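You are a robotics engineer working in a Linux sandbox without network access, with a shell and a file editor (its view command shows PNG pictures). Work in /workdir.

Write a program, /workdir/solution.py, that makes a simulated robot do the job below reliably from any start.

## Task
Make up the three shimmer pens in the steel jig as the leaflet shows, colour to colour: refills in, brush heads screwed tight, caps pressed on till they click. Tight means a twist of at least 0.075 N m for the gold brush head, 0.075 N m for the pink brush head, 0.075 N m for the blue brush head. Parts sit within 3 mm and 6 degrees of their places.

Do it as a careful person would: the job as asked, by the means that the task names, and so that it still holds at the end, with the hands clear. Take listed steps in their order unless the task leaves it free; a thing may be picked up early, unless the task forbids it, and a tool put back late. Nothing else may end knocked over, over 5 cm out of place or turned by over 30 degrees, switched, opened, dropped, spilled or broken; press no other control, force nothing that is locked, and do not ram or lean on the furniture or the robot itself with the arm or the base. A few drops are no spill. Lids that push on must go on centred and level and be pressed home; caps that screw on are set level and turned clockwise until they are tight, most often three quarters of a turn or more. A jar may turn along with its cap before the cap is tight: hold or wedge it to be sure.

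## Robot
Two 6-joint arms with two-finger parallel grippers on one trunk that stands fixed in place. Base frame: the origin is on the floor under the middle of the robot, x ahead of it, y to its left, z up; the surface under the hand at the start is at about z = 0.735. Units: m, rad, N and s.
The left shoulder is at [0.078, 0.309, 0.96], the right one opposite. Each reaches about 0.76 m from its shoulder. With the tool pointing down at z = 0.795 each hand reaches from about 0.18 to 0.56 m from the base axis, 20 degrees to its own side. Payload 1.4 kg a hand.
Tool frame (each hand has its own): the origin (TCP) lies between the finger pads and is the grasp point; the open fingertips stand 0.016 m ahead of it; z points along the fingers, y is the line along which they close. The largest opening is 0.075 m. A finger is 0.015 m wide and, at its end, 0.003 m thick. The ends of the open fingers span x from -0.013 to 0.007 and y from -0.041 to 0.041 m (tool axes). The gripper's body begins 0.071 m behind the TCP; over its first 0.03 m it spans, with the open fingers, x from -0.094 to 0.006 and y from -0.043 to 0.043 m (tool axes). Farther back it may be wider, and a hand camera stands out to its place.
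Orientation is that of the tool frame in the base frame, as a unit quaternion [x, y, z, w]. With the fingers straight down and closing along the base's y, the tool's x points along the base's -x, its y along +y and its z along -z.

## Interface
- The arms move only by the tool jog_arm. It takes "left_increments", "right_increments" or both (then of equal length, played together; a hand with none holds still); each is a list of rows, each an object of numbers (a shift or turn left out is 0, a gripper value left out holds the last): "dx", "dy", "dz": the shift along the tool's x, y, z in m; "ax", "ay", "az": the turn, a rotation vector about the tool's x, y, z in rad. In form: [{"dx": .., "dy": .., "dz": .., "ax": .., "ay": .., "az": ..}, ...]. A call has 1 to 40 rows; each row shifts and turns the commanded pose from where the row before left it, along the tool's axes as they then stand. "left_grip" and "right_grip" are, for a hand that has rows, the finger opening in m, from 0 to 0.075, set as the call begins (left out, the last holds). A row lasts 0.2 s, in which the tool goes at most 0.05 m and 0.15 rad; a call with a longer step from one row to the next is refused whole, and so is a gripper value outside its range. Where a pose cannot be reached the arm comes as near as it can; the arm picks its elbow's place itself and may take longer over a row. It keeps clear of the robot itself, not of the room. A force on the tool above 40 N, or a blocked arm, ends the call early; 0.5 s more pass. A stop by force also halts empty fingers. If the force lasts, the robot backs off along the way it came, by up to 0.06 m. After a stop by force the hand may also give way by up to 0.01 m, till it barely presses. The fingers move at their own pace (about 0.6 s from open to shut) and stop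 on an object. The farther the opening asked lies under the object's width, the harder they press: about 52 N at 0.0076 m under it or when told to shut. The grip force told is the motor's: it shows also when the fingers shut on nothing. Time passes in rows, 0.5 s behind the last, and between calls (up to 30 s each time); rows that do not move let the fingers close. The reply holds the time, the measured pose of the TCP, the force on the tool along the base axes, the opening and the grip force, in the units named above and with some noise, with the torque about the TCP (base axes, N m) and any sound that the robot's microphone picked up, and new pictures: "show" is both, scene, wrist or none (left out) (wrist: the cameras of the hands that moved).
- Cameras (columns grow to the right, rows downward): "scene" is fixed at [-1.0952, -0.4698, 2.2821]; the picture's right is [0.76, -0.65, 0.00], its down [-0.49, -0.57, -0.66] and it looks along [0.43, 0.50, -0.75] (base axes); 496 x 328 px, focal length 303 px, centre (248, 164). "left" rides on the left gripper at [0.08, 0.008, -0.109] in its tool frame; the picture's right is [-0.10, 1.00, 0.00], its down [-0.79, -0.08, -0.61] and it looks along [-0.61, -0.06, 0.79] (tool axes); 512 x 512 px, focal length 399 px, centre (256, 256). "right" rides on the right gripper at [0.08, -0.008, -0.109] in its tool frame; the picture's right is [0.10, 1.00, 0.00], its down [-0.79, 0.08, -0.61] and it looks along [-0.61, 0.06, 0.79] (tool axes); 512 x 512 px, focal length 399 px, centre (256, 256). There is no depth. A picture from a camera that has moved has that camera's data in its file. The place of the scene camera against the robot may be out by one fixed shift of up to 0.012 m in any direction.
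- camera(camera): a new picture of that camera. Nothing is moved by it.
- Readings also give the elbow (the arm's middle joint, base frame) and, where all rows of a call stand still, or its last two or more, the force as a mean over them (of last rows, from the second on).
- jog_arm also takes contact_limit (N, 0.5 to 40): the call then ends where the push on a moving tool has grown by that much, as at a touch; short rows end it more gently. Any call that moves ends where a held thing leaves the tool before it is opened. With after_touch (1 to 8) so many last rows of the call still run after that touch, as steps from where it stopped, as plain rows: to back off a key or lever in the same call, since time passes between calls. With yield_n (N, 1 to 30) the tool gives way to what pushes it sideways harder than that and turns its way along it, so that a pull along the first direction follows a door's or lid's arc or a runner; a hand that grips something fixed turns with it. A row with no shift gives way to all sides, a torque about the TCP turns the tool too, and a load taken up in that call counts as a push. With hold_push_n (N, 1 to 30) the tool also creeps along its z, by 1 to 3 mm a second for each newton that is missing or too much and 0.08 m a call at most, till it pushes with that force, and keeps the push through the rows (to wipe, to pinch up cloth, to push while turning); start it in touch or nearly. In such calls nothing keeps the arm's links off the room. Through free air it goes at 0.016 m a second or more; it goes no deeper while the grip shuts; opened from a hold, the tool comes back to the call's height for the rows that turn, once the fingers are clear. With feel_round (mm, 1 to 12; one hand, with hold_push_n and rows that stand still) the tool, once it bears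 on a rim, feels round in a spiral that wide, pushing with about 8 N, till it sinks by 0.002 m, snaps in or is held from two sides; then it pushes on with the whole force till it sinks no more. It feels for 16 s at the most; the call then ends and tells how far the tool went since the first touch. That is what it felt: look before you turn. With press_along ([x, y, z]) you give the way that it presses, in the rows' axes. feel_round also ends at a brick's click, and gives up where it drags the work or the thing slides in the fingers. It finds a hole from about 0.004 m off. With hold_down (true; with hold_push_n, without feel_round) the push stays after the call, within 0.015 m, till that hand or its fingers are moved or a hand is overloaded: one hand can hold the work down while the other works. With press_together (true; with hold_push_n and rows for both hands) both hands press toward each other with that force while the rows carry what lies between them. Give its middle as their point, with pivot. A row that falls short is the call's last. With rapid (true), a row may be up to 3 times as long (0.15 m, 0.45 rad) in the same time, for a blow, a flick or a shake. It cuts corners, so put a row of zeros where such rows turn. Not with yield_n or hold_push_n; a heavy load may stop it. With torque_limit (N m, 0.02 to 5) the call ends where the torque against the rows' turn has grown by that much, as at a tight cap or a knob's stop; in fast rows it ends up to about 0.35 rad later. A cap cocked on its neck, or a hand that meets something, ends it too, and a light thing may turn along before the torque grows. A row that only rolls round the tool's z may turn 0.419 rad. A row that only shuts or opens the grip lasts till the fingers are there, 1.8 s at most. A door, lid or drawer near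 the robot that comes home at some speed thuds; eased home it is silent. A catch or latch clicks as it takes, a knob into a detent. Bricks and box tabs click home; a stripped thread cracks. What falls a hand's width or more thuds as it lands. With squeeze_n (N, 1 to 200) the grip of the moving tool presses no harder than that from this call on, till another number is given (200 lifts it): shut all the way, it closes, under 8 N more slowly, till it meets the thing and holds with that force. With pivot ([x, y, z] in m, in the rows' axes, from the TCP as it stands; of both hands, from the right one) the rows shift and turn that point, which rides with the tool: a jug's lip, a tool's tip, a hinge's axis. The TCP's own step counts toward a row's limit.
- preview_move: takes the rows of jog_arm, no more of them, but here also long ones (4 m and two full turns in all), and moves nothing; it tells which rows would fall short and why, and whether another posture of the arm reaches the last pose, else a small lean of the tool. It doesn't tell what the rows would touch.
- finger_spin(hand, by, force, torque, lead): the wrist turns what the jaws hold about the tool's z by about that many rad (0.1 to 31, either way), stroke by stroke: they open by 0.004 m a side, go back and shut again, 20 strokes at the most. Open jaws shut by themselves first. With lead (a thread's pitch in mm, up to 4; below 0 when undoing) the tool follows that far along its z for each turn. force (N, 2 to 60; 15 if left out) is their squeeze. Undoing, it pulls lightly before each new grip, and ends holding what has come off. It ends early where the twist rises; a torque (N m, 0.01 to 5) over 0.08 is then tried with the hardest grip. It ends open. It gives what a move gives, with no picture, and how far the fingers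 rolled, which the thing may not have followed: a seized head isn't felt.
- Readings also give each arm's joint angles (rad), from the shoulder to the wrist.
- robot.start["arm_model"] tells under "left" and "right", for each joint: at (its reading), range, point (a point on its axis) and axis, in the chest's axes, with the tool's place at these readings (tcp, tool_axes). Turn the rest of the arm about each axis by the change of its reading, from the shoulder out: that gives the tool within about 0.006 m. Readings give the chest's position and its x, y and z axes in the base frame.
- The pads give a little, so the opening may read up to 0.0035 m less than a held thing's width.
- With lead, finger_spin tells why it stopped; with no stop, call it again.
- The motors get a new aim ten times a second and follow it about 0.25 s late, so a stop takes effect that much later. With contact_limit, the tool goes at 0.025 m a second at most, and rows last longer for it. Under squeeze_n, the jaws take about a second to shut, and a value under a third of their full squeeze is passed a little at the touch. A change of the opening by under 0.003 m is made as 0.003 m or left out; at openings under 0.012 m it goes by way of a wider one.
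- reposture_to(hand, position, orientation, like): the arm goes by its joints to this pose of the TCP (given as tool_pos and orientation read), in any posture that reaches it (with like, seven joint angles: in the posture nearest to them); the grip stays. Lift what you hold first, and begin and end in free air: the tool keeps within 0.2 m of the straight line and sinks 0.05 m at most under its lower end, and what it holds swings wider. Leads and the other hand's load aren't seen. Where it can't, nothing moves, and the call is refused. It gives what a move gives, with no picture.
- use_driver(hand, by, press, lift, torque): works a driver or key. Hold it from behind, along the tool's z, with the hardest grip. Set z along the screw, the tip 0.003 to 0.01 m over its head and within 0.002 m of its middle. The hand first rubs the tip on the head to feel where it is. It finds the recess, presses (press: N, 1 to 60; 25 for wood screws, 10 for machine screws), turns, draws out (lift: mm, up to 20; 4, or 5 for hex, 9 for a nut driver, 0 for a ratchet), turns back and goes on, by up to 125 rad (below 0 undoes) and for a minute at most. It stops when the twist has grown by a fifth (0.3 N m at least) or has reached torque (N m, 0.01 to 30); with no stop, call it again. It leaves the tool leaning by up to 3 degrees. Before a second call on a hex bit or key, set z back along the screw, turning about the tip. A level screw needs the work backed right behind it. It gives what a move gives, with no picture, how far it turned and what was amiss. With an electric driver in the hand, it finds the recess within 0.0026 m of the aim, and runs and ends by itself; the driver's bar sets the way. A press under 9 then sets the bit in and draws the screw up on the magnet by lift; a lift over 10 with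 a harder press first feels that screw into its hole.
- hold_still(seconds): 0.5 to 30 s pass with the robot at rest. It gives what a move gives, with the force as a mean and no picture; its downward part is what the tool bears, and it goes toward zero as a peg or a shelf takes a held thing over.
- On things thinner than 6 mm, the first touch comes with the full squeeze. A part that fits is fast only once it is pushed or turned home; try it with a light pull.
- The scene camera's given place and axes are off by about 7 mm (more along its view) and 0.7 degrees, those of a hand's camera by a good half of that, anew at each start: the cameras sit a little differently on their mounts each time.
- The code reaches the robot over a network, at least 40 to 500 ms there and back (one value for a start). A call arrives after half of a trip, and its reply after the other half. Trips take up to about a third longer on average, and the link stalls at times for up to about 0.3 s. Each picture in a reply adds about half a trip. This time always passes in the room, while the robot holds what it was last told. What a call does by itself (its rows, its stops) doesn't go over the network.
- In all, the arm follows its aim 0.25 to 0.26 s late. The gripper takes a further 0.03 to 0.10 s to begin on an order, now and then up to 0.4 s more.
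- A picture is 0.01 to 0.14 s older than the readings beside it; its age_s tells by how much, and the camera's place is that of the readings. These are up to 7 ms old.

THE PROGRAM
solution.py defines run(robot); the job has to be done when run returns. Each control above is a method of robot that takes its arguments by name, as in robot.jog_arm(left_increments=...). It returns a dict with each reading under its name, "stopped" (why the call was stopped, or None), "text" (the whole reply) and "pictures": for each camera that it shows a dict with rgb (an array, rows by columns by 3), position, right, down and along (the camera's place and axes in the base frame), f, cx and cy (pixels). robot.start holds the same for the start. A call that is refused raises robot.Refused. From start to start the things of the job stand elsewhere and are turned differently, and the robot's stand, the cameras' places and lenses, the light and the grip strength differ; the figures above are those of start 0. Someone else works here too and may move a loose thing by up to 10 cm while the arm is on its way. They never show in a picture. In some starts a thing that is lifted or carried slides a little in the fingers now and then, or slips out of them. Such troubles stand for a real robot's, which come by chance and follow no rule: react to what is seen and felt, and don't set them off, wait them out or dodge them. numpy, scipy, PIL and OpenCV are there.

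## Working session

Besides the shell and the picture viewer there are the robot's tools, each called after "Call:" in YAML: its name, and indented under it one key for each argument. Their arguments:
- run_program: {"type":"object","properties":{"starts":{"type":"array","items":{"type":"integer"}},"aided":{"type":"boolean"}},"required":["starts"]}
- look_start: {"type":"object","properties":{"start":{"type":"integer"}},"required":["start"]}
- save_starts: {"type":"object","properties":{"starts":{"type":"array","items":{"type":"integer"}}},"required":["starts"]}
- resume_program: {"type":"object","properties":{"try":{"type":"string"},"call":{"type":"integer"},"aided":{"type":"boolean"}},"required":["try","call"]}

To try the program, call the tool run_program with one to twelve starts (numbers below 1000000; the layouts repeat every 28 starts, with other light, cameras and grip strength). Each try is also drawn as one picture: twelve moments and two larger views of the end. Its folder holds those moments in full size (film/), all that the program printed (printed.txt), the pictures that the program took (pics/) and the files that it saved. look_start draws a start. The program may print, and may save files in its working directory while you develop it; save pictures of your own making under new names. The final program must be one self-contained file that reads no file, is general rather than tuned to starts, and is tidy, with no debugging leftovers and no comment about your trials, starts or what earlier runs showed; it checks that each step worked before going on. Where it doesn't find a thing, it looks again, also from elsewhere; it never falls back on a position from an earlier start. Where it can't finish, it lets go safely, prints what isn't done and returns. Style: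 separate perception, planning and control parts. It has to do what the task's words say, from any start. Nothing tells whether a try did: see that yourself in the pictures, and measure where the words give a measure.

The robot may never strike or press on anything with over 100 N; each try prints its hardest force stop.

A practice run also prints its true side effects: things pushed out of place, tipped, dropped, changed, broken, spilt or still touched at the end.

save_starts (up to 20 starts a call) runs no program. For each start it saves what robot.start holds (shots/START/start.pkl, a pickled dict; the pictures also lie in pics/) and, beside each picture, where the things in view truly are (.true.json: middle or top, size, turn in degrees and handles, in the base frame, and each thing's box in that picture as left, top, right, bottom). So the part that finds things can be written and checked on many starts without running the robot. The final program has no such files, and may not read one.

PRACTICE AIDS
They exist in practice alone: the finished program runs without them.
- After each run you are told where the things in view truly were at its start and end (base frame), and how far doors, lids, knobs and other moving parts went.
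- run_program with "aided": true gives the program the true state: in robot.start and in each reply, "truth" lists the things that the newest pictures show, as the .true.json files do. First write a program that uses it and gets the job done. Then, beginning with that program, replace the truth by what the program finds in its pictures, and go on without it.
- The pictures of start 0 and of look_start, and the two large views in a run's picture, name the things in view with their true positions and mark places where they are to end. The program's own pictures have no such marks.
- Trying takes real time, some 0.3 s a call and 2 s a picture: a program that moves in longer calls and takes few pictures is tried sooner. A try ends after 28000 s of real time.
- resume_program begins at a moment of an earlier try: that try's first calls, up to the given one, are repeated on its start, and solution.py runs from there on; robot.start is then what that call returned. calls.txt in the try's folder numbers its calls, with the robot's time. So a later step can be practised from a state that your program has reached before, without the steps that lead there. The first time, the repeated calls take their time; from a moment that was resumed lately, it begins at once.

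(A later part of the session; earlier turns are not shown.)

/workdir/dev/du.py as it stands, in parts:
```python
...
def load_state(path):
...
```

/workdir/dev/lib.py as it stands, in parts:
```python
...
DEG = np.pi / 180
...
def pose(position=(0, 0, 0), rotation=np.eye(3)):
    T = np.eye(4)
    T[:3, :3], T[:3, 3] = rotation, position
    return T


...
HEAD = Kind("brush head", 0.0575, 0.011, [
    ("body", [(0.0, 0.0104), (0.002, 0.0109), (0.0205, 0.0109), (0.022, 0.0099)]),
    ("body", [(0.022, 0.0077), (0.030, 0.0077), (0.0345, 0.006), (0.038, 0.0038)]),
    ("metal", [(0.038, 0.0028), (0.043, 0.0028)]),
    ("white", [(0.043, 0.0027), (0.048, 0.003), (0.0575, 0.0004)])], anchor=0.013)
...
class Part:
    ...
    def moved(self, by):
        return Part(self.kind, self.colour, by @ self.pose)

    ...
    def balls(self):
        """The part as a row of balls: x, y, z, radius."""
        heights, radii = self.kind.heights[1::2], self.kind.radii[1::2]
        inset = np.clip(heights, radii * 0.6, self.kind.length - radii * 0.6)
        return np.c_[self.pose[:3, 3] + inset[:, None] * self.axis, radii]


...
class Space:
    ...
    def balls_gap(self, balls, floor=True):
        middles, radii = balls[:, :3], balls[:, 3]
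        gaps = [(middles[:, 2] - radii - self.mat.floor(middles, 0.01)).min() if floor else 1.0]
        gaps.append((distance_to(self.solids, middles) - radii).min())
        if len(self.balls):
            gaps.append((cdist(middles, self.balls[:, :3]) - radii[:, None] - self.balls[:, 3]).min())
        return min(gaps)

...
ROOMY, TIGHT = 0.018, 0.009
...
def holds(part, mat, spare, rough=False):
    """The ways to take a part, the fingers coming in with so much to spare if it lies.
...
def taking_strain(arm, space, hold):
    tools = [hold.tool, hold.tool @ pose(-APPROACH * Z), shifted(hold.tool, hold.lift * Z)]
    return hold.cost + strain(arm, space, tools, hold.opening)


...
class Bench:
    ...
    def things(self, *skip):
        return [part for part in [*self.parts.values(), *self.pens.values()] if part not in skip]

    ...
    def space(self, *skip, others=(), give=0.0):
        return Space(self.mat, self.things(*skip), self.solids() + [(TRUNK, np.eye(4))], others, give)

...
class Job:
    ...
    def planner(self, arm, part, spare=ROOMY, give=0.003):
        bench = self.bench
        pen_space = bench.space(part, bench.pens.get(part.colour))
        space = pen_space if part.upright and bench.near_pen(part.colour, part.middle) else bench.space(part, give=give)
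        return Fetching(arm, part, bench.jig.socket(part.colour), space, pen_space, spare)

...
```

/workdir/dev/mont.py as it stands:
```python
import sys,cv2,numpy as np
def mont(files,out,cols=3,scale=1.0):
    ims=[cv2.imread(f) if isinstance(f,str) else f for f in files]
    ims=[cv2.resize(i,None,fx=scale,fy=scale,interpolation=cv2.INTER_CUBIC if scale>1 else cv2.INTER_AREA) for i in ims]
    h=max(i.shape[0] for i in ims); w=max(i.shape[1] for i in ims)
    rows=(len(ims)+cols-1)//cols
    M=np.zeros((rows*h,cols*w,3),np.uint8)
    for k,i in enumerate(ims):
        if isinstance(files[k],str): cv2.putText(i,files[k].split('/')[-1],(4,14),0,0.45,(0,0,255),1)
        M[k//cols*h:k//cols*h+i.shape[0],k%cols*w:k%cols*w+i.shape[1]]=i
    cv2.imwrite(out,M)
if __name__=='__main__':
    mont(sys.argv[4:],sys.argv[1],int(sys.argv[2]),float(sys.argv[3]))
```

```bash
cd /workdir && cat dev/src/04_perception.py | sed -n 1,330p
```

```text
# ======================================================================================
# Perception
# ======================================================================================

MAT_RGB = np.array([104.0, 125.0, 106.0])


def sample(image, uv):
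    """Bilinear values at picture points; a pixel's middle is at +0.5."""
    flat = np.asarray(uv, np.float32).reshape(-1, 2) - 0.5
    padded = np.vstack([flat, np.zeros((-len(flat) % 512, 2), np.float32)]).reshape(-1, 512, 2)
    values = cv2.remap(image, padded[..., 0], padded[..., 1], cv2.INTER_LINEAR,
                       borderMode=cv2.BORDER_REPLICATE)
    return values.reshape((-1,) + image.shape[2:])[:len(flat)].reshape(uv.shape[:-1] + image.shape[2:])


def ramp(value, low, high):
    return np.clip((value - low) / (high - low), 0, 1)


def paint_likeness(rgb, paint):
    """From 0 to 1: how much white-balanced colours look like a paint."""
    r, g, b = np.moveaxis(rgb, -1, 0)
    top = rgb.max(axis=-1) + 6
    if paint == "blue":
        like = ramp((b - r) / top, -0.12, 0.08) * ramp((b - g) / top, -0.04, 0.08)
    elif paint == "pink":
        like = ramp((r - g) / top, 0.14, 0.28) * ramp((b - g) / top, -0.17, -0.08)
    elif paint == "gold":
        like = ramp((g - b) / top, 0.33, 0.4) * ramp((r - g) / top, -0.02, 0.08)
    elif paint == "mat":
        like = ramp((g - r) / top, 0.05, 0.1) * ramp((g - b) / top, 0.04, 0.09)
    elif paint == "dark":
        return ramp(top, 105, 70)
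    elif paint == "black":
        return ramp(top, 91, 66)
    else:
        like = ramp(np.abs((b - r) / top + 0.1), 0.23, 0.15) * ramp((r - g) / top, -0.08, -0.02) * ramp(top, 60, 95)
    return like * ramp(top, 22, 40)


def rim_likeness(rgb, paint):
    """The same at a part's outline, where the gloss takes much of the gold away."""
    like = paint_likeness(rgb, paint)
    if paint != "gold":
        return like
    r, g, b = np.moveaxis(rgb, -1, 0) / (rgb.max(axis=-1) + 6)
    return 0.4 * like + 0.6 * ramp(g - b, 0.15, 0.27) * ramp(r - g, -0.06, 0.03) * ramp(rgb.max(axis=-1), 16, 34)


def picture_pose(picture):
    axes = np.column_stack([picture["right"], picture["down"], picture["along"]])
    return pose(picture["position"], Rotation.from_matrix(axes).as_matrix())


class View:
    """One hand picture with the camera's true pose in the world."""

    def __init__(self, picture, camera):
        self.rgb = picture["rgb"].astype(np.float32)
        self.focal = picture["f"]
        self.centre = np.array([picture["cx"], picture["cy"]])
        self.size = np.array(self.rgb.shape[1::-1])
        self.camera = camera
        self.hands = []
        self.doubt = np.inf
        self._maps = {}

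    @property
    def eye(self):
        return self.camera[:3, 3]

    @property
    def on_grid(self):
        return self.doubt < np.inf

    def move(self, shift):
        self.camera = shifted(self.camera, shift)
        self.hands = [(piece, shifted(where, shift)) for piece, where in self.hands]

    def project(self, points):
        local = (points - self.eye) @ self.camera[:3, :3]
        return local[..., :2] / np.maximum(local[..., 2:], 1e-3) * self.focal + self.centre

    def own_rays(self, uv):
        return np.c_[(uv - self.centre) / self.focal, np.ones(len(uv))]

    def on_plane(self, uv, z):
        rays = self.own_rays(uv) @ self.camera[:3, :3].T
        return self.eye + rays * ((z - self.eye[2]) / np.minimum(rays[:, 2:], -1e-6))

    def within(self, uv, margin=2):
        return ((uv > margin) & (uv < self.size - margin)).all(axis=-1)

    def paint_map(self, paint):
        if paint not in self._maps:
            like = paint_likeness(cv2.GaussianBlur(self.rgb, (0, 0), 0.7), paint)
            self._maps[paint] = like.astype(np.float32)
        return self._maps[paint]

    def open_map(self):
        """1 where no hand is in the way."""
        if "open" not in self._maps:
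            mask = np.ones(self.size[::-1], np.uint8)
            for piece, where in self.hands:
                points = apply(where, piece.points)
                if ((points - self.eye) @ self.camera[:3, 2]).min() > 0.01:
                    cv2.fillConvexPoly(mask, cv2.convexHull(self.project(points).astype(np.int32)), 0)
            mask[[0, -1]] = mask[:, [0, -1]] = 0
            self._maps["open"] = cv2.erode(mask, np.ones((5, 5), np.uint8)).astype(np.float32)
        return self._maps["open"]


# ---- the camera's pose from the mat's grid ----

def grid_ridges(rgb):
    """Points on thin bright lines over green, their normals, and the green beside them."""
    grey = cv2.GaussianBlur(rgb.mean(axis=2), (0, 0), 1.1)
    gx, gy = cv2.Sobel(grey, -1, 1, 0, ksize=1) / 2, cv2.Sobel(grey, -1, 0, 1, ksize=1) / 2
    xx, yy = cv2.Sobel(grey, -1, 2, 0, ksize=1), cv2.Sobel(grey, -1, 0, 2, ksize=1)
    xy = cv2.Sobel(gx, -1, 0, 1, ksize=1) / 2
    root = np.hypot(xx - yy, 2 * xy)
    across, along = (xx + yy - root) / 2, (xx + yy + root) / 2
    ridge = (across < -1.0) & (np.abs(along) < -0.5 * across)
    ridge[:4] = ridge[-4:] = ridge[:, :4] = ridge[:, -4:] = False
    v, u = np.nonzero(ridge)
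    if len(u) < 100:
        return None
    angle = np.arctan2(*[cv2.GaussianBlur(c * ridge, (0, 0), 2.2)[v, u] for c in (-2 * xy, yy - xx)]) / 2
    normal = np.c_[np.cos(angle), np.sin(angle)]
    offset = normal * (-(gx[v, u] * normal[:, 0] + gy[v, u] * normal[:, 1]) / across[v, u])[:, None]
    uv = np.c_[u, v] + 0.5 + offset
    smooth = cv2.GaussianBlur(rgb, (0, 0), 0.9)
    sides = sample(smooth, np.array([uv + 3.5 * normal, uv - 3.5 * normal]))
    r, g, b = np.moveaxis(sides, -1, 0)
    level = sides.mean(axis=2)
    keep = (((g > 1.05 * r + 2) & (g > 0.85 * b) & (g > 30)).all(axis=0) & (np.abs(offset) <= 0.55).all(axis=1)
            & (np.abs(level[0] - level[1]) < 0.8 * (grey[v, u] - level.mean(axis=0)) + 2))
    uv, normal, green = uv[keep], normal[keep], sides.mean(axis=0)[keep]
    if len(uv) < 100:
        return None
    i, j = cKDTree(uv).query_pairs(16, output_type="ndarray").T
    alike = np.abs((normal[i] * normal[j]).sum(axis=1)) > 0.93
    i, j = np.r_[i[alike], j[alike]], np.r_[j[alike], i[alike]]
    dx, dy = (uv[j] - uv[i]).T
    for width in (2.2, 0.9):
        inside = np.abs(dx * normal[i, 0] + dy * normal[i, 1]) < width
        n, sx, sy, xx, yy, xy = [np.bincount(i, inside * term, len(uv))
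                                 for term in (1.0, dx, dy, dx * dx, dy * dy, dx * dy)]
        xx, yy, xy = xx - sx * sx / (n + 1), yy - sy * sy / (n + 1), xy - sx * sy / (n + 1)
        angle = np.arctan2(2 * xy, xx - yy) / 2
        normal = np.c_[-np.sin(angle), np.cos(angle)]
    long = xx + yy > 300
    return uv[long], normal[long], green[long]


def weighted_step(jacobian, residual, weight, damping):
    weighted = (jacobian * weight[:, None]).T
    information = weighted @ jacobian + damping
    return -np.linalg.solve(information, weighted @ residual), information


def locate_on_grid(view):
    """The camera pose nearest to the view's own that fits the grid, how sure it is (m), and the
    mat's colour; or None."""
    found = grid_ridges(view.rgb)
    if found is None or len(found[0]) < 200:
        return None
    uv, normal, green = found
    rays = view.own_rays(uv)
    planes = unit(np.cross(rays, np.c_[-normal[:, 1], normal[:, 0], np.zeros(len(uv))]))
    R, eye = view.camera[:3, :3], view.eye.copy()
    for scale in (0.2, 0.12, 0.08, 0.05, 0.03, 0.02, 0.015, 0.015):
        world = planes @ R.T
        runs = (np.abs(world[:, 1]) < np.abs(world[:, 0])).astype(int)
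        miss = world[np.arange(len(runs)), runs]
        step, _ = weighted_step(np.cross(world, np.eye(3)[runs]), miss,
                                (1 + (miss / scale) ** 2) ** -2, 0.03 * np.eye(3))
        R = rot(step) @ R
    keep = (np.abs(miss) < 0.05) & (rays @ R[2] < -0.15)
    rays, runs, green = rays[keep], runs[keep], green[keep]
    if np.bincount(runs, minlength=2).min() < 40:
        return None
    crossed, index, lines = 1 - runs, np.arange(len(runs)), np.eye(3)[runs]
    world = unit(rays @ R.T)
    slope, weight = world[index, crossed] / -world[:, 2], world[:, 2] ** 4
    heights = eye[2] - MAT_Z + np.arange(-0.025, 0.025, 0.0007)
    waves = np.array([np.exp(2j * np.pi / GRID_PITCH * np.outer(heights, slope[own])) @ weight[own]
                      / weight[own].sum() for own in (crossed == 0, crossed == 1)])
    best = np.abs(waves).sum(axis=0).argmax()
    eye = np.r_[-np.angle(waves[:, best]) * GRID_PITCH / (2 * np.pi), heights[best] + MAT_Z]
    for scale in (4, 3, 2, 1.5, 1, 0.7, 0.5, 0.4, 0.4, 0.4):
        world = rays @ R.T
        to_line = world * ((MAT_Z - eye[2]) / world[:, 2:])
        to_line[index, crossed] -= wrap((eye + to_line)[index, crossed], GRID_PITCH)
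        plane = np.cross(to_line, lines)
        per_pixel = np.linalg.norm((plane @ R)[:, :2], axis=1) / view.focal
        miss = (plane * world).sum(axis=1) / per_pixel
        jacobian = np.c_[np.cross(world, lines), np.cross(world, plane)] / per_pixel[:, None]
        step, information = weighted_step(jacobian, miss, (1 + (miss / scale) ** 2) ** -2, 10 * np.eye(6))
        eye, R = eye + step[:3], rot(step[3:]) @ R
    fits = np.abs(miss) < 0.7
    if min(fits[runs == 0].mean(), fits[runs == 1].mean()) < 0.75:
        return None
    eye[:2] = view.eye[:2] + wrap(eye[:2] - view.eye[:2], GRID_PITCH)
    doubt = np.sqrt(np.trace(np.linalg.inv(information)[:3, :3]))
    return pose(eye, R), doubt, np.median(green[fits], axis=0)


# ---- fitting outlines to edges ----

def find_edges(view, uv, normals, paints, reach, leeway):
    """How far along each outward normal the edge of its paint lies, and whether one was found.

    A strong edge of another colour counts for a little, and one beyond a point's leeway for less.
    Over a long reach, those edges are preferred that one shift of the whole outline would meet.
    """
    steps = np.arange(-reach - 2.5, reach + 2.6, 0.5)
    line = uv[:, None] + steps[:, None] * normals[:, None]
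    profile = np.mean([sample(view.rgb, line + k * normals[:, None, ::-1] * (-1, 1)) for k in range(-2, 3)], axis=0)
    change = profile[:, 2:] - profile[:, :-2]
    grey = change.mean(axis=2, keepdims=True)
    strength = np.sqrt(grey[..., 0] ** 2 + 1.5 * ((change - grey) ** 2).sum(axis=2))
    like = np.zeros(profile.shape[:2])
    for paint in set(paints):
        like[paints == paint] = rim_likeness(profile[paints == paint], paint)
    middle, offsets, rows = strength[:, 4:-4], steps[5:-5], np.arange(len(uv))[:, None]
    fitting = np.maximum(like[:, 1:-9], like[:, :-10]) - 0.85 * np.minimum(like[:, 9:-1], like[:, 10:])
    anyhow = 0.33 * ~np.isin(paints, ("dark", "black"))[:, None]
    peak = (middle >= strength[:, 3:-5]) & (middle >= strength[:, 5:-3])
    score = peak * np.sqrt(middle) * (anyhow + (1 - anyhow) * np.maximum(fitting, 0))
    likely = np.exp(-0.5 * (offsets / leeway[:, None]) ** 2)
    expected, width = 0.0, reach
    if reach > 3:
        shifts = np.array(list(itertools.product(np.arange(-reach, reach + 0.1), repeat=2)))
        shifts = shifts[np.linalg.norm(shifts, axis=1) <= reach]
        votes = cv2.GaussianBlur(ramp(score, 0.6, 2.0) * likely, (9, 1), 2.2)
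        votes = votes[rows, np.round(2 * (normals @ shifts.T + reach)).astype(int)]
        expected, width = normals @ shifts[votes.sum(axis=0).argmax(), :, None], 1.5 + reach / 5
    score = score * likely * np.exp(-0.5 * ((offsets - expected) / width) ** 2)
    best, around = score.argmax(axis=1)[:, None], np.arange(-2, 3)
    mass = np.maximum(strength[rows, best + 4 + around] - 0.5 * middle[rows, best], 0)
    return offsets[best[:, 0]] + 0.5 * (mass @ around) / (mass.sum(axis=1) + 1e-6), score.max(axis=1) > 0.9


def along_segments(view, starts, ends, spacing):
    """Points spaced evenly in the picture along a chain of segments, with their normals."""
    span = view.project(ends) - view.project(starts)
    lengths = np.linalg.norm(span, axis=1)
    edges = np.r_[0, np.cumsum(lengths)]
    marks = np.arange(spacing / 2, min(edges[-1], 4000), spacing)
    i = np.searchsorted(edges, marks) - 1
    share = ((marks - edges[i]) / lengths[i])[:, None]
    return starts[i] + share * (ends[i] - starts[i]), unit(span[i] @ [[0, -1], [1, 0]])


def unhidden(view, points, blockers):
    """Which points the view shows; blockers are (piece, pose, margin)."""
    seen = view.within(view.project(points), 6)
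    for piece, where, grow in blockers:
        if seen.any():
            local = inv(where)
            seen[seen] = ~piece.hides(apply(local, view.eye), apply(local, points[seen]), grow)
    return seen


def plainly_shown(view, points, solids):
    """Which points a view shows from near enough, and with room about them, to know a part there."""
    roomy = sample(cv2.erode(view.open_map(), np.ones((45, 45), np.uint8)), view.project(points)) > 0.5
    return (roomy & unhidden(view, points, [(*solid, 0.0) for solid in solids])
            & (np.linalg.norm(points - view.eye, axis=1) < 0.42))


def outline(view, piece, where, blockers):
    """Points on a piece's outline that the view can see, with their outward normals."""
    points = apply(where, piece.points)
    hull = points[cv2.convexHull(view.project(points).astype(np.float32), returnPoints=False)[:, 0]]
    points, normals = along_segments(view, hull, np.roll(hull, -1, axis=0), 2.5)
    seen = unhidden(view, points, [b for b in blockers if b[0] is not piece or b[1] is not where])
    return points[seen], normals[seen]


@dataclass
class Fit:
    pose: np.ndarray
    count: int = 0
    asked: int = 0

    @property
    def support(self):
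        """The share of the visible outline that lies on edges."""
        return self.count / max(self.asked, 1)

    def unless(self, other):
        """This fit, unless another is clearly better."""
        return other if other.count > 1.15 * self.count else self


def fit_pose(marks, views, start, spread, pivot, reaches, zoom=1e-5):
    """Move a thing from 'start' till its marks lie on edges in the views.

    marks(view, pose) lists (points, normals, paint). 'spread' says how far the thing may shift and
    turn about the pivot, along and about the world's axes, as six figures or a covariance. In each
    view it may look bolder by a little and larger by a share of 'zoom', which then tells no distance.
    """
    spread = np.asarray(spread, float)
    spread = block_diag(spread if spread.ndim == 2 else np.diag(spread ** 2), np.diag(np.tile([0.12, zoom], len(views)) ** 2))
    prior, state, where = np.linalg.inv(spread), np.zeros(len(spread)), start
    for reach in reaches:
        rows, gaps, asked = [], [], 0
        for view, own, (bold, size) in zip(views, np.eye(len(views)), state[6:].reshape(-1, 2)):
            points, normals, paints = map(np.concatenate, zip(*[(points, normals, np.full(len(points), paint))
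                                                                for points, normals, paint in marks(view, where)]))
            asked += len(points)
            if not len(points):
                continue
            uv = view.project(points)
            swell = np.c_[np.ones(len(uv)), (normals * (uv - view.project(pivot + state[:3]))).sum(axis=1)]
            local = (points - view.eye) @ view.camera[:3, :3]
            pull = np.c_[normals, -(normals * local[:, :2]).sum(axis=1) / local[:, 2]]
            pull = (pull * view.focal / local[:, 2:]) @ view.camera[:3, :3].T
            effect = np.c_[pull, np.cross(points - pivot - state[:3], pull), np.kron(own, swell)]
            leeway = np.hypot(1.5, 2.5 * np.sqrt((effect @ spread * effect).sum(axis=1)))
            gap, found = find_edges(view, uv + normals * (swell @ (bold, size))[:, None], normals, paints, reach, leeway)
            rows.append(effect[found])
            gaps.append(gap[found])
        if sum(map(len, gaps)) < 8:
            return Fit(start, 0, asked)
        rows, gaps, step = np.vstack(rows), np.concatenate(gaps), np.zeros(len(state))
        for scale in (reach, reach / 2, max(reach / 4, 0.5), max(reach / 6, 0.5)):
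```

```bash
cd /workdir && sed -n 330,660p dev/src/04_perception.py
```

```text
        for scale in (reach, reach / 2, max(reach / 4, 0.5), max(reach / 6, 0.5)):
            weighted = rows.T * (1 + ((gaps - rows @ step) / scale) ** 2) ** -2 / 0.8 ** 2
            step = np.linalg.solve(weighted @ rows + prior, weighted @ gaps - prior @ state)
        state = state + step
        where = shifted(turned(start, state[3:6], pivot), state[:3])
    return Fit(where, int((np.abs(gaps - rows @ step) < 1.0).sum()), asked)


def fit_part(part, views, spread, blockers=(), reaches=(7, 4, 2.5, 2), pivot=None):
    """Fit a part's outline in some views; blockers are the solids that may hide it."""
    def marks(view, where):
        hiding = ([(piece, where, -0.0001) for piece in part.kind.pieces] + [(*solid, 0.0005) for solid in blockers]
                  + [(*solid, 0.0) for solid in view.hands])
        for piece in part.kind.pieces:
            yield *outline(view, piece, where, hiding), part.colour if piece.paint == "body" else piece.paint
    return fit_pose(marks, views, part.pose, spread, part.middle if pivot is None else pivot, reaches, 0.012)


def fit_mount(shots, mount):
    """The camera's pose in the tool frame, from (picture, opening) pairs that show bare fingers."""
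    openings = {View(picture, mount): opening for picture, opening in shots}

    def marks(view, where):
        for sign in (-1, 1):
            for edge in apply(where, (FINGER_EDGES + openings[view] / 2 * Y) * (1, sign, 1)):
                margin = 0.12 * (edge[1] - edge[0])
                points, normals = along_segments(view, edge[:1] + margin, edge[1:] - margin, 2.0)
                seen = view.within(view.project(points), 12)
                yield points[seen], -sign * normals[seen], "black"
    fit = fit_pose(marks, list(openings), np.eye(4), [0.004] * 3 + [0.006] * 3, mount[:3, 3], (24, 14, 8, 4, 2.5, 2))
    return inv(fit.pose) @ mount, fit.support


# ---- the jig and the mat ----

PLAN_CORNER, PLAN_STEP, PLAN_SHAPE = np.array([0.2, -0.7]), 0.002, (290, 700)


def plan_map(views, paint, z):
    """A paint's likeness over a level plane as the views show it, and how many show each place."""
    cells = np.moveaxis(np.indices(PLAN_SHAPE), 0, -1)
    points = np.dstack([PLAN_CORNER + PLAN_STEP * cells, np.full(PLAN_SHAPE, z)])
    total, seen = np.zeros(PLAN_SHAPE, np.float32), np.zeros(PLAN_SHAPE, np.float32)
    for view in views:
        uv = view.project(points)
        shown = sample(view.open_map(), uv)
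        total += shown * sample(view.paint_map(paint), uv)
        seen += shown
    return total / np.maximum(seen, 1), seen


def peaks(field, least):
    """The places of a plan map's tops."""
    field = cv2.GaussianBlur(field, (0, 0), 3)
    cells = np.argwhere((field >= cv2.dilate(field, np.ones((11, 11)))) & (field > least))
    return PLAN_CORNER + PLAN_STEP * cells[np.argsort(-field[tuple(cells.T)])[:12]]


def fit_jig(jig, views, spread, blockers=(), reaches=(9, 5, 2.5, 2)):
    """Fit the rims of the jig's colour tags and the near rims of its sockets."""
    def marks(view, where):
        hiding = [(*solid, 0.001) for solid in list(blockers) + view.hands]
        for colour, y in jig.sockets.items():
            tag, rim = apply(where, TAG_CORNERS + y * Y), apply(where, SOCKET_CORNERS + y * Y)
            after = np.roll(rim, -1, axis=0)
            near = unit(rim + after - 2 * rim.mean(axis=0)) @ unit(view.eye - rim[0]) > 0.2
            for starts, ends, paint in ((tag[:-1], tag[1:], colour), (rim[near], after[near], "dark")):
                points, normals = along_segments(view, starts, ends, 2.5)
                seen = unhidden(view, points, hiding)
                yield points[seen], normals[seen], paint
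    return fit_pose(marks, views, jig.pose, spread, jig.pose[:3, 3], reaches)


def find_jig(views, blockers=()):
    """The jig, known by its three tags in a row with a socket beside each; or None."""
    top = MAT_Z + JIG_HEIGHT
    tags = [peaks(plan_map(views, colour, top)[0], 0.3) for colour in COLOURS]
    best = None
    for places in itertools.product(*tags):
        places = np.array(places)
        middle = places.mean(axis=0)
        along = np.linalg.svd(places - middle)[2][0]
        steps = np.round((places - middle) @ along / SOCKET_PITCH)
        if sorted(steps) != [-1, 0, 1] or np.abs(middle + SOCKET_PITCH * np.outer(steps, along) - places).max() > 0.009:
            continue
        for sign in (-1, 1):
            turn = rot((azimuth(sign * along) - np.pi / 2) * Z)
            jig = Jig(pose(np.r_[middle, top] - turn @ TAG_CORNERS.mean(axis=0), turn),
                      dict(zip(COLOURS, sign * steps * SOCKET_PITCH)))
            fit = fit_jig(jig, views, [0.01, 0.01, 0.0003, 0.001, 0.001, 0.1], blockers, (14, 9, 5, 2.5, 2))
            if fit.support > 0.55 and (best is None or fit.count > best[0]):
                best = fit.count, Jig(fit.pose, jig.sockets)


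def find_mat(views):
    """The mat, as far as the views show it."""
    green, seen = plan_map(views, "mat", MAT_Z)
    green = cv2.morphologyEx(((green > 0.6) & (seen >= 1)).astype(np.uint8), cv2.MORPH_OPEN, np.ones((5, 5), np.uint8))
    extent = []
    for axis in (0, 1):
        lines = np.nonzero(green.sum(axis=1 - axis) >= 12)[0]
        extent.append(PLAN_CORNER[axis] + PLAN_STEP * (lines[[0, -1]] + (-1, 1)))
    return Mat(*np.transpose(extent))


# ---- the parts ----

def likeness(views, kind, colour, origins, axes):
    """How well parts so placed would explain the paints seen, about 0 to 1, and how much of
    them is seen, in whole views."""
    step = 1 + len(kind.heights) // 16
    heights, radii, paints = kind.heights[::step], kind.radii[::step], kind.paints[::step]
    body, count = paints == "body", len(heights)
    across = np.r_[-0.6 * radii, 0 * radii, 0.6 * radii, -radii - 0.003, radii + 0.003, np.tile([-0.5, 0, 0.5], 2) * kind.radius]
    inside = np.arange(len(across)) < 3 * count
    own = np.r_[np.tile(body, 3), np.zeros(2 * count + 6, bool)]
    white = np.r_[np.zeros(count, bool), paints == "white", np.zeros(3 * count + 6, bool)]
    groups = np.array([own, white, inside & ~own, ~inside], np.float32)
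    groups[3, -6:] = 2.0
    sums, weights, shown = 0.0, 0.0, 0.0
    for view in views:
        sight = view.eye - origins - axes * kind.length / 2
        distance = np.linalg.norm(sight, axis=1, keepdims=True)
        near = np.minimum(0.3 / distance, 1.5) * ramp(distance, 0.52, 0.42)
        cosine = np.abs((unit(sight) * axes).sum(axis=1, keepdims=True))
        beyond = (0.003 + radii[[0, -1]] * cosine) / np.sqrt(np.maximum(1 - cosine ** 2, 0.1))
        along = np.hstack([np.tile(heights, (len(origins), 5)),
                           np.repeat((0, kind.length) + beyond * (-1, 1), 3, axis=1)])
        uv = view.project(origins[:, None] + along[..., None] * axes[:, None]
                          + across[:, None] * unit(np.cross(axes, sight))[:, None])
        racked = (axes[:, 2:] > 0.9) & (origins[:, 2:] + along < MAT_Z + 0.027) & (kind.length > 0.06)
        seen = sample(view.open_map(), uv) * near * ~racked
        like = sample(view.paint_map(colour), uv) * seen
        terms = like @ groups.T
        if white.any():
            terms[:, 1] = (sample(view.paint_map("white"), uv[:, white]) * seen[:, white]).sum(axis=1)
        sums, weights, shown = sums + terms, weights + seen @ groups.T, shown + seen.mean(axis=1)
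    shares = sums / (weights + 0.3)
    worth = np.array([1.0 - 0.15 * white.any(), 0.15, -0.25, -0.9])
    return shares @ worth, shown


def postures(kind, props):
    """How a part may rest on the floor, on a prop, or with one end on each: the height of its
    anchor, its possible axes, and for a prop the solid and how near to it the anchor has to be."""
    def sloping(*pitches):
        yaws = np.arange(0, 360, 10 if kind.length > 0.06 else 15) * DEG
        return [heading(yaw) * np.cos(pitch) + np.sin(pitch) * Z for pitch in pitches for yaw in yaws]

    lying = sloping(0.0, -NOSE_DOWN) if kind is HEAD else sloping(0.0)
    yield kind.radius, lying, None, np.inf
    yield kind.anchor, [Z, -Z][:1 + (kind is CAP)], None, np.inf
    for prop in props:
        level = apply(prop[1], prop[0].points)[:, 2].max() - MAT_Z
        yield level + kind.radius, lying, prop, 0.005
        yield level + kind.anchor, [Z, -Z], prop, 0.001
        for share in (1.0, 0.7) if kind.length > 0.06 else ():
            pitch = np.arcsin(level / (share * kind.length))
            yield kind.radius + level / share / 2, sloping(pitch, -pitch), prop, kind.length / 2


def guesses(views, kind, colour, mat, props, around, count):
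    """The likeliest ways in which a part may lie or stand, within (place, radius) if given."""
    origins, axes = [], []
    for height, ways, prop, near in postures(kind, props):
        thin = 1 + (len(ways) > 2)
        cells = np.argwhere(plan_map(views, colour, MAT_Z + height)[0][::thin, ::thin] > 0.45) * thin
        places = PLAN_CORNER + PLAN_STEP * cells
        places = np.c_[places, mat.floor(places)][places[:, 0] < mat.high[0]]
        if around:
            places = places[np.linalg.norm((places - around[0])[:, :2], axis=1) < around[1]]
        if prop:
            places = places[distance_to([prop], places + 0.005 * Z) < near]
        origins += [places + height * Z - kind.anchor * way for way in ways]
        axes += [np.tile(way, (len(places), 1)) for way in ways]
    origins, axes = np.vstack(origins), np.vstack(axes)
    if not len(origins):
        return []
    score, shown = np.hstack([likeness(views, kind, colour, origins[i:i + 4000], axes[i:i + 4000])
                              for i in range(0, len(origins), 4000)])
    score, found = score * ramp(shown, -0.4, min(1.2, 0.5 * len(views))), []
    while len(found) < count and score.max() > 0.3:
        i = score.argmax()
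        found.append(Part(kind, colour, axis_pose(origins[i], axes[i])))
        score[(np.linalg.norm(origins - origins[i], axis=1) < 0.025) & (axes @ axes[i] > 0.7)] = 0
    return found


def free_spread(part, shift, rise, tilt, spin=0.15):
    """How far a part may be off: round ones cannot be seen to turn about their axis."""
    along = np.outer(part.axis, part.axis)
    spread = np.diag(np.r_[shift, shift, rise, 0, 0, 0] ** 2)
    spread[3:, 3:] = tilt ** 2 * (np.eye(3) - along) + (spin if part.kind.sides == 6 else 1e-4) ** 2 * along
    return spread


def resting_spread(part, shift, turn):
    """The same for a part at rest, whose height and slope a single view would only spoil."""
    return free_spread(part, shift, 0.0005, 0.01) if part.upright else [shift, shift, 0.0001, 0.002, 0.002, turn]


def band_evidence(views, cap):
    """From -1 to 1: whether a cap shows its metal band near the end where it should be, not the other."""
    heights = np.arange(-0.012, CAP.length + 0.0121, 0.001)
    sums, weight = np.zeros((2, len(heights))), np.zeros(len(heights))
    for view in views:
        sight = view.eye - cap.middle
        side = np.cross(cap.axis, unit(sight))
        angles = np.linspace(-0.9, 0.9, 7)[:, None]
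        ring = CAP.radius * (np.cos(angles) * np.cross(unit(side), cap.axis) + np.sin(angles) * unit(side))
        uv = view.project(cap.at(heights[:, None])[:, None] + ring)
        seen = sample(view.open_map(), uv) * (side @ side) * (0.2 / np.linalg.norm(sight)) ** 2
        sums += [(sample(view.paint_map(paint), uv) * seen).sum(axis=1) for paint in (cap.colour, "metal")]
        weight += seen.sum(axis=1)
    body, metal = sums / (weight + 0.5)

    def band(body, metal):
        return ((np.minimum(body[7:], body[:-7] + 0.6 * metal[3:-4]) - body[3:-4])[:24]).max()
    return band(body, metal) - band(body[::-1], metal[::-1])


def presence(views, part):
    """About 0 to 1: how surely the views show a part where it is thought to be."""
    score, shown = likeness(views, part.kind, part.colour, part.pose[None, :3, 3], part.axis[None])
    return score[0] * ramp(shown[0], -0.4, min(1.2, 0.5 * len(views)))


def likeliest(views, part, pivot, turns, shifts):
    """Of all these turns about a pivot and these shifts, what the views make of a part."""
    turns, shifts = np.moveaxis(list(itertools.product(turns, shifts)), 1, 0)
    rotations = Rotation.from_rotvec(turns.copy())
    origins = pivot + rotations.apply(part.at(0) - pivot) + shifts
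    score = likeness(views, part.kind, part.colour, origins, rotations.apply(part.axis.copy()))[0]
    best = np.argmax(score - 0.1 * np.linalg.norm(turns, axis=1) - 3 * np.linalg.norm(shifts, axis=1))
    return Part(part.kind, part.colour, shifted(turned(part.pose, turns[best], pivot), shifts[best]))


def find_in_hand(views, part, tool):
    """A part that may have slid and tipped between the fingers."""
    closing, pinch = tool[:3, 1], part.at((apply(tool, 0.008 * Z) - part.at(0)) @ part.axis)
    shifts = [0.002 * (i * part.axis + j * np.cross(part.axis, closing)) for i in range(-8, 9) for j in range(-4, 5)]
    return likeliest(views, part, pinch, np.outer(np.arange(-32, 33, 4) * DEG, closing), shifts)


def fit_in_hand(part, views, tool, opening, blockers, sunk=False):
    """Fit a held part: it lies midway between the pads and along them, but may slide and tip there.

    The opening tells whether a barrel is held by its flats or by its corners.
    Once its lower end has sunk out of sight, the views cannot tell how far it has slid lengthwise.
    """
    closing = tool[:3, 1]
    level = turned(part.pose, swing(part.axis, part.axis - closing * (part.axis @ closing)), part.at(0))
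    part = Part(part.kind, part.colour, shifted(level, closing * ((tool[:3, 3] - part.at(0)) @ closing)))
    across, aside = np.outer(closing, closing), np.cross(closing, part.axis)
    part.square_to(closing if opening < 2 * part.kind.radius + 0.001 else aside)
    spread = block_diag(0.0025 ** 2 * (np.eye(3) - 0.9 * across - 0.9995 * sunk * np.outer(part.axis, part.axis)),
                        0.05 ** 2 * across + 0.012 ** 2 * np.outer(aside, aside) + 1e-6 * np.eye(3))
    return fit_part(part, views, spread, blockers, (10, 5, 2.5, 2), part.at(0))


def find_perched(views, part):
    """A part that may have stuck, cocked or proud, on the way to its place."""
    turns = np.array(list(itertools.product(range(-30, 31, 6), range(-30, 31, 6), [0]))) * DEG
    shifts = np.array(list(itertools.product((-3, 0, 3), (-3, 0, 3), (-3, 0, 3, 6, 10, 15, 20)))) / 1000
    return likeliest(views, part, part.at(0), turns, shifts)


def best_spin(part, views, blockers):
    """A six-sided part turned about its axis to have its edges where the views show steps in its shading."""
    if part.kind.sides != 6:
        return part
    outward = np.array([heading(angle * DEG) for angle in range(0, 360, 2)]) @ part.pose[:3, :3].T
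    points = part.at(np.arange(0.008, 0.074, 0.003)[:, None, None]) + part.kind.profile[0][1][0][1] * outward
    votes = np.zeros(len(outward))
    for view in views:
        hiding = [(*solid, 0.001) for solid in list(blockers) + view.hands]
        seen = unhidden(view, points.reshape(-1, 3), hiding).reshape(points.shape[:2])
        shade = np.log(sample(view.rgb, view.project(points)) + 20)
        step = ((np.roll(shade, 2, axis=1) - np.roll(shade, -2, axis=1)) * seen[..., None]).mean(axis=0)
        sight = view.eye - part.middle
        facing = outward @ unit(sight - part.axis * (sight @ part.axis))
        votes += np.sqrt(np.linalg.norm(step, axis=1)) * ramp(facing, 0.55, 0.8) / np.linalg.norm(sight) ** 2
    spin = wrap(2 * DEG * votes.reshape(6, -1).sum(axis=0).argmax(), 60 * DEG)
    return Part(part.kind, part.colour, part.pose @ pose(rotation=rot(spin * Z)))


def sightings(views, kind, colour, mat, blockers, around, props):
    """The places where a part may be, as (quality, part), the best first."""
    found = []
    for part in guesses(views, kind, colour, mat, props, around, 4):
        useful = [view for view in views if sample(view.open_map(), view.project(part.middle[None]))[0] > 0.5]
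        useful = sorted(useful, key=lambda view: np.linalg.norm(view.eye - part.middle))[:4]
        for shift in (0.004, 0.001)[:1 + (kind is BARREL)]:
            part = best_spin(part, useful, blockers)
            fit = fit_part(part, useful, free_spread(part, shift, 0.002, 40 * shift, 0.03), blockers)
            part.pose = fit.pose
        balls = part.balls()
        propped = (distance_to(props, balls[:, :3]) - balls[:, 3]).min() < 0.005
        grounded = (propped or abs(part.bottom - mat.floor(part.middle)) < 0.008) and distance_to(blockers, balls[:, :3]).min() > 0
        banded = 0.15 * (band_evidence(useful, part) - 0.3) if kind is CAP else 0.0
        found.append(((presence(views, part) * (0.5 + 0.5 * fit.support) + banded) * grounded, part))
    return sorted(found, key=lambda sighting: -sighting[0])


def overlap(one, other):
    a, b = one.balls(), other.balls()
    return (np.linalg.norm(a[:, None, :3] - b[:, :3], axis=2) < 0.6 * (a[:, 3:] + b[:, 3])).any()


def find_parts(views, kinds, colour, mat, known, blockers, around, props):
    """The parts of one colour that best explain the views together, beside those known."""
    options = [[(quality, part) for quality, part in sightings(views, kind, colour, mat, blockers, around, props)
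                if quality > 0.36 and not any(overlap(part, other) for other in known)] + [(0.25, None)]
               for kind in kinds]
    trace('options', colour, [[(round(float(q), 2), p and (p.middle[:2] * 1e3).round().tolist()) for q, p in o[:-1]] for o in options])  # DEV
    fitting = [choice for choice in itertools.product(*options)
               if not any(a and b and overlap(a, b) for (_, a), (_, b) in itertools.combinations(choice, 2))]
    return [part for _, part in max(fitting, key=lambda choice: sum(q for q, _ in choice)) if part]
```

```bash
cd /workdir/dev && cat > t60.py <<'E'
from du import *
import time
job=load_state('/workdir/runs/038_start58/state_head_gold.pkl'); b=job.bench
for p in b.things(): print(p,p.middle*1e3,p.axis, 'bottom %.4f'%p.bottom)
print(b.mat, b.jig.pose[:3,3])
part=b.parts[HEAD,'gold']
arm=job.rig.right
pl=job.planner(arm,part)
t=time.time()
opts=[(taking_strain(arm,pl.space,h),h) for h in holds(part,b.mat,ROOMY,rough=True)]
print(len(opts),sum(c<np.inf for c,h in opts),time.time()-t)
good=sorted([(c,h) for c,h in opts if c<np.inf],key=lambda o:o[0])
for c,h in good[:10]: print('%.2f'%c,h.lean/DEG,h.opening,pl.space.balls_gap(h.load.moved(h.tool).balls(),False))
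E
OMP_NUM_THREADS=1 python3 t60.py; cd ..; python3 dev/mont.py /tmp/m.png 4 1.0 runs/038_start58/snap0442_035.jpg runs/038_start58/snap0442_036.jpg runs/038_start58/snap0472_038.jpg runs/038_start58/snap0472_039.jpg
```

```text
gold cap [ 626.85 -221.57  751.43] [ 0.86 -0.5  -0.  ] bottom 0.7407
pink cap [ 618.8  -133.48  752.06] [-0.66  0.75  0.02] bottom 0.7411
blue cap [ 415.44 -268.37  753.97] [ 0.34 -0.94 -0.  ] bottom 0.7433
gold brush head [ 491.72 -301.68  751.5 ] [-0.78 -0.62  0.03] bottom 0.7400
blue pen [489.97 -30.33 817.31] [ 0. -0.  1.] bottom 0.7459
pink pen [490.11  30.1  816.84] [-0.  0.  1.] bottom 0.7454
gold pen [490.52  89.71 797.64] [-0.  0.  1.] bottom 0.7450
Mat(low=array([ 0.37, -0.31]), high=array([0.7 , 0.37])) [0.49 0.03 0.77]
414 180 1.6899702548980713
0.43 -80.33719614836855 0.039999999999999994 0.05317210033757319
0.45 -76.33719614836853 0.039999999999999994 0.053172100337573254
0.48 -84.33719614836855 0.039999999999999994 0.05317210033757322
0.54 -72.33719614836855 0.039999999999999994 0.053172100337573254
0.64 -68.33719614836855 0.039999999999999994 0.05317210033757331
0.73 -64.33719614836855 0.039999999999999994 0.05317210033757319
0.82 -88.33719614836855 0.039999999999999994 0.05317210033757331
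0.82 -60.33719614836854 0.039999999999999994 0.05317210033757322
0.92 -56.33719614836855 0.039999999999999994 0.05317210033757322
1.01 -52.33719614836855 0.039999999999999994 0.05317210033757319
```

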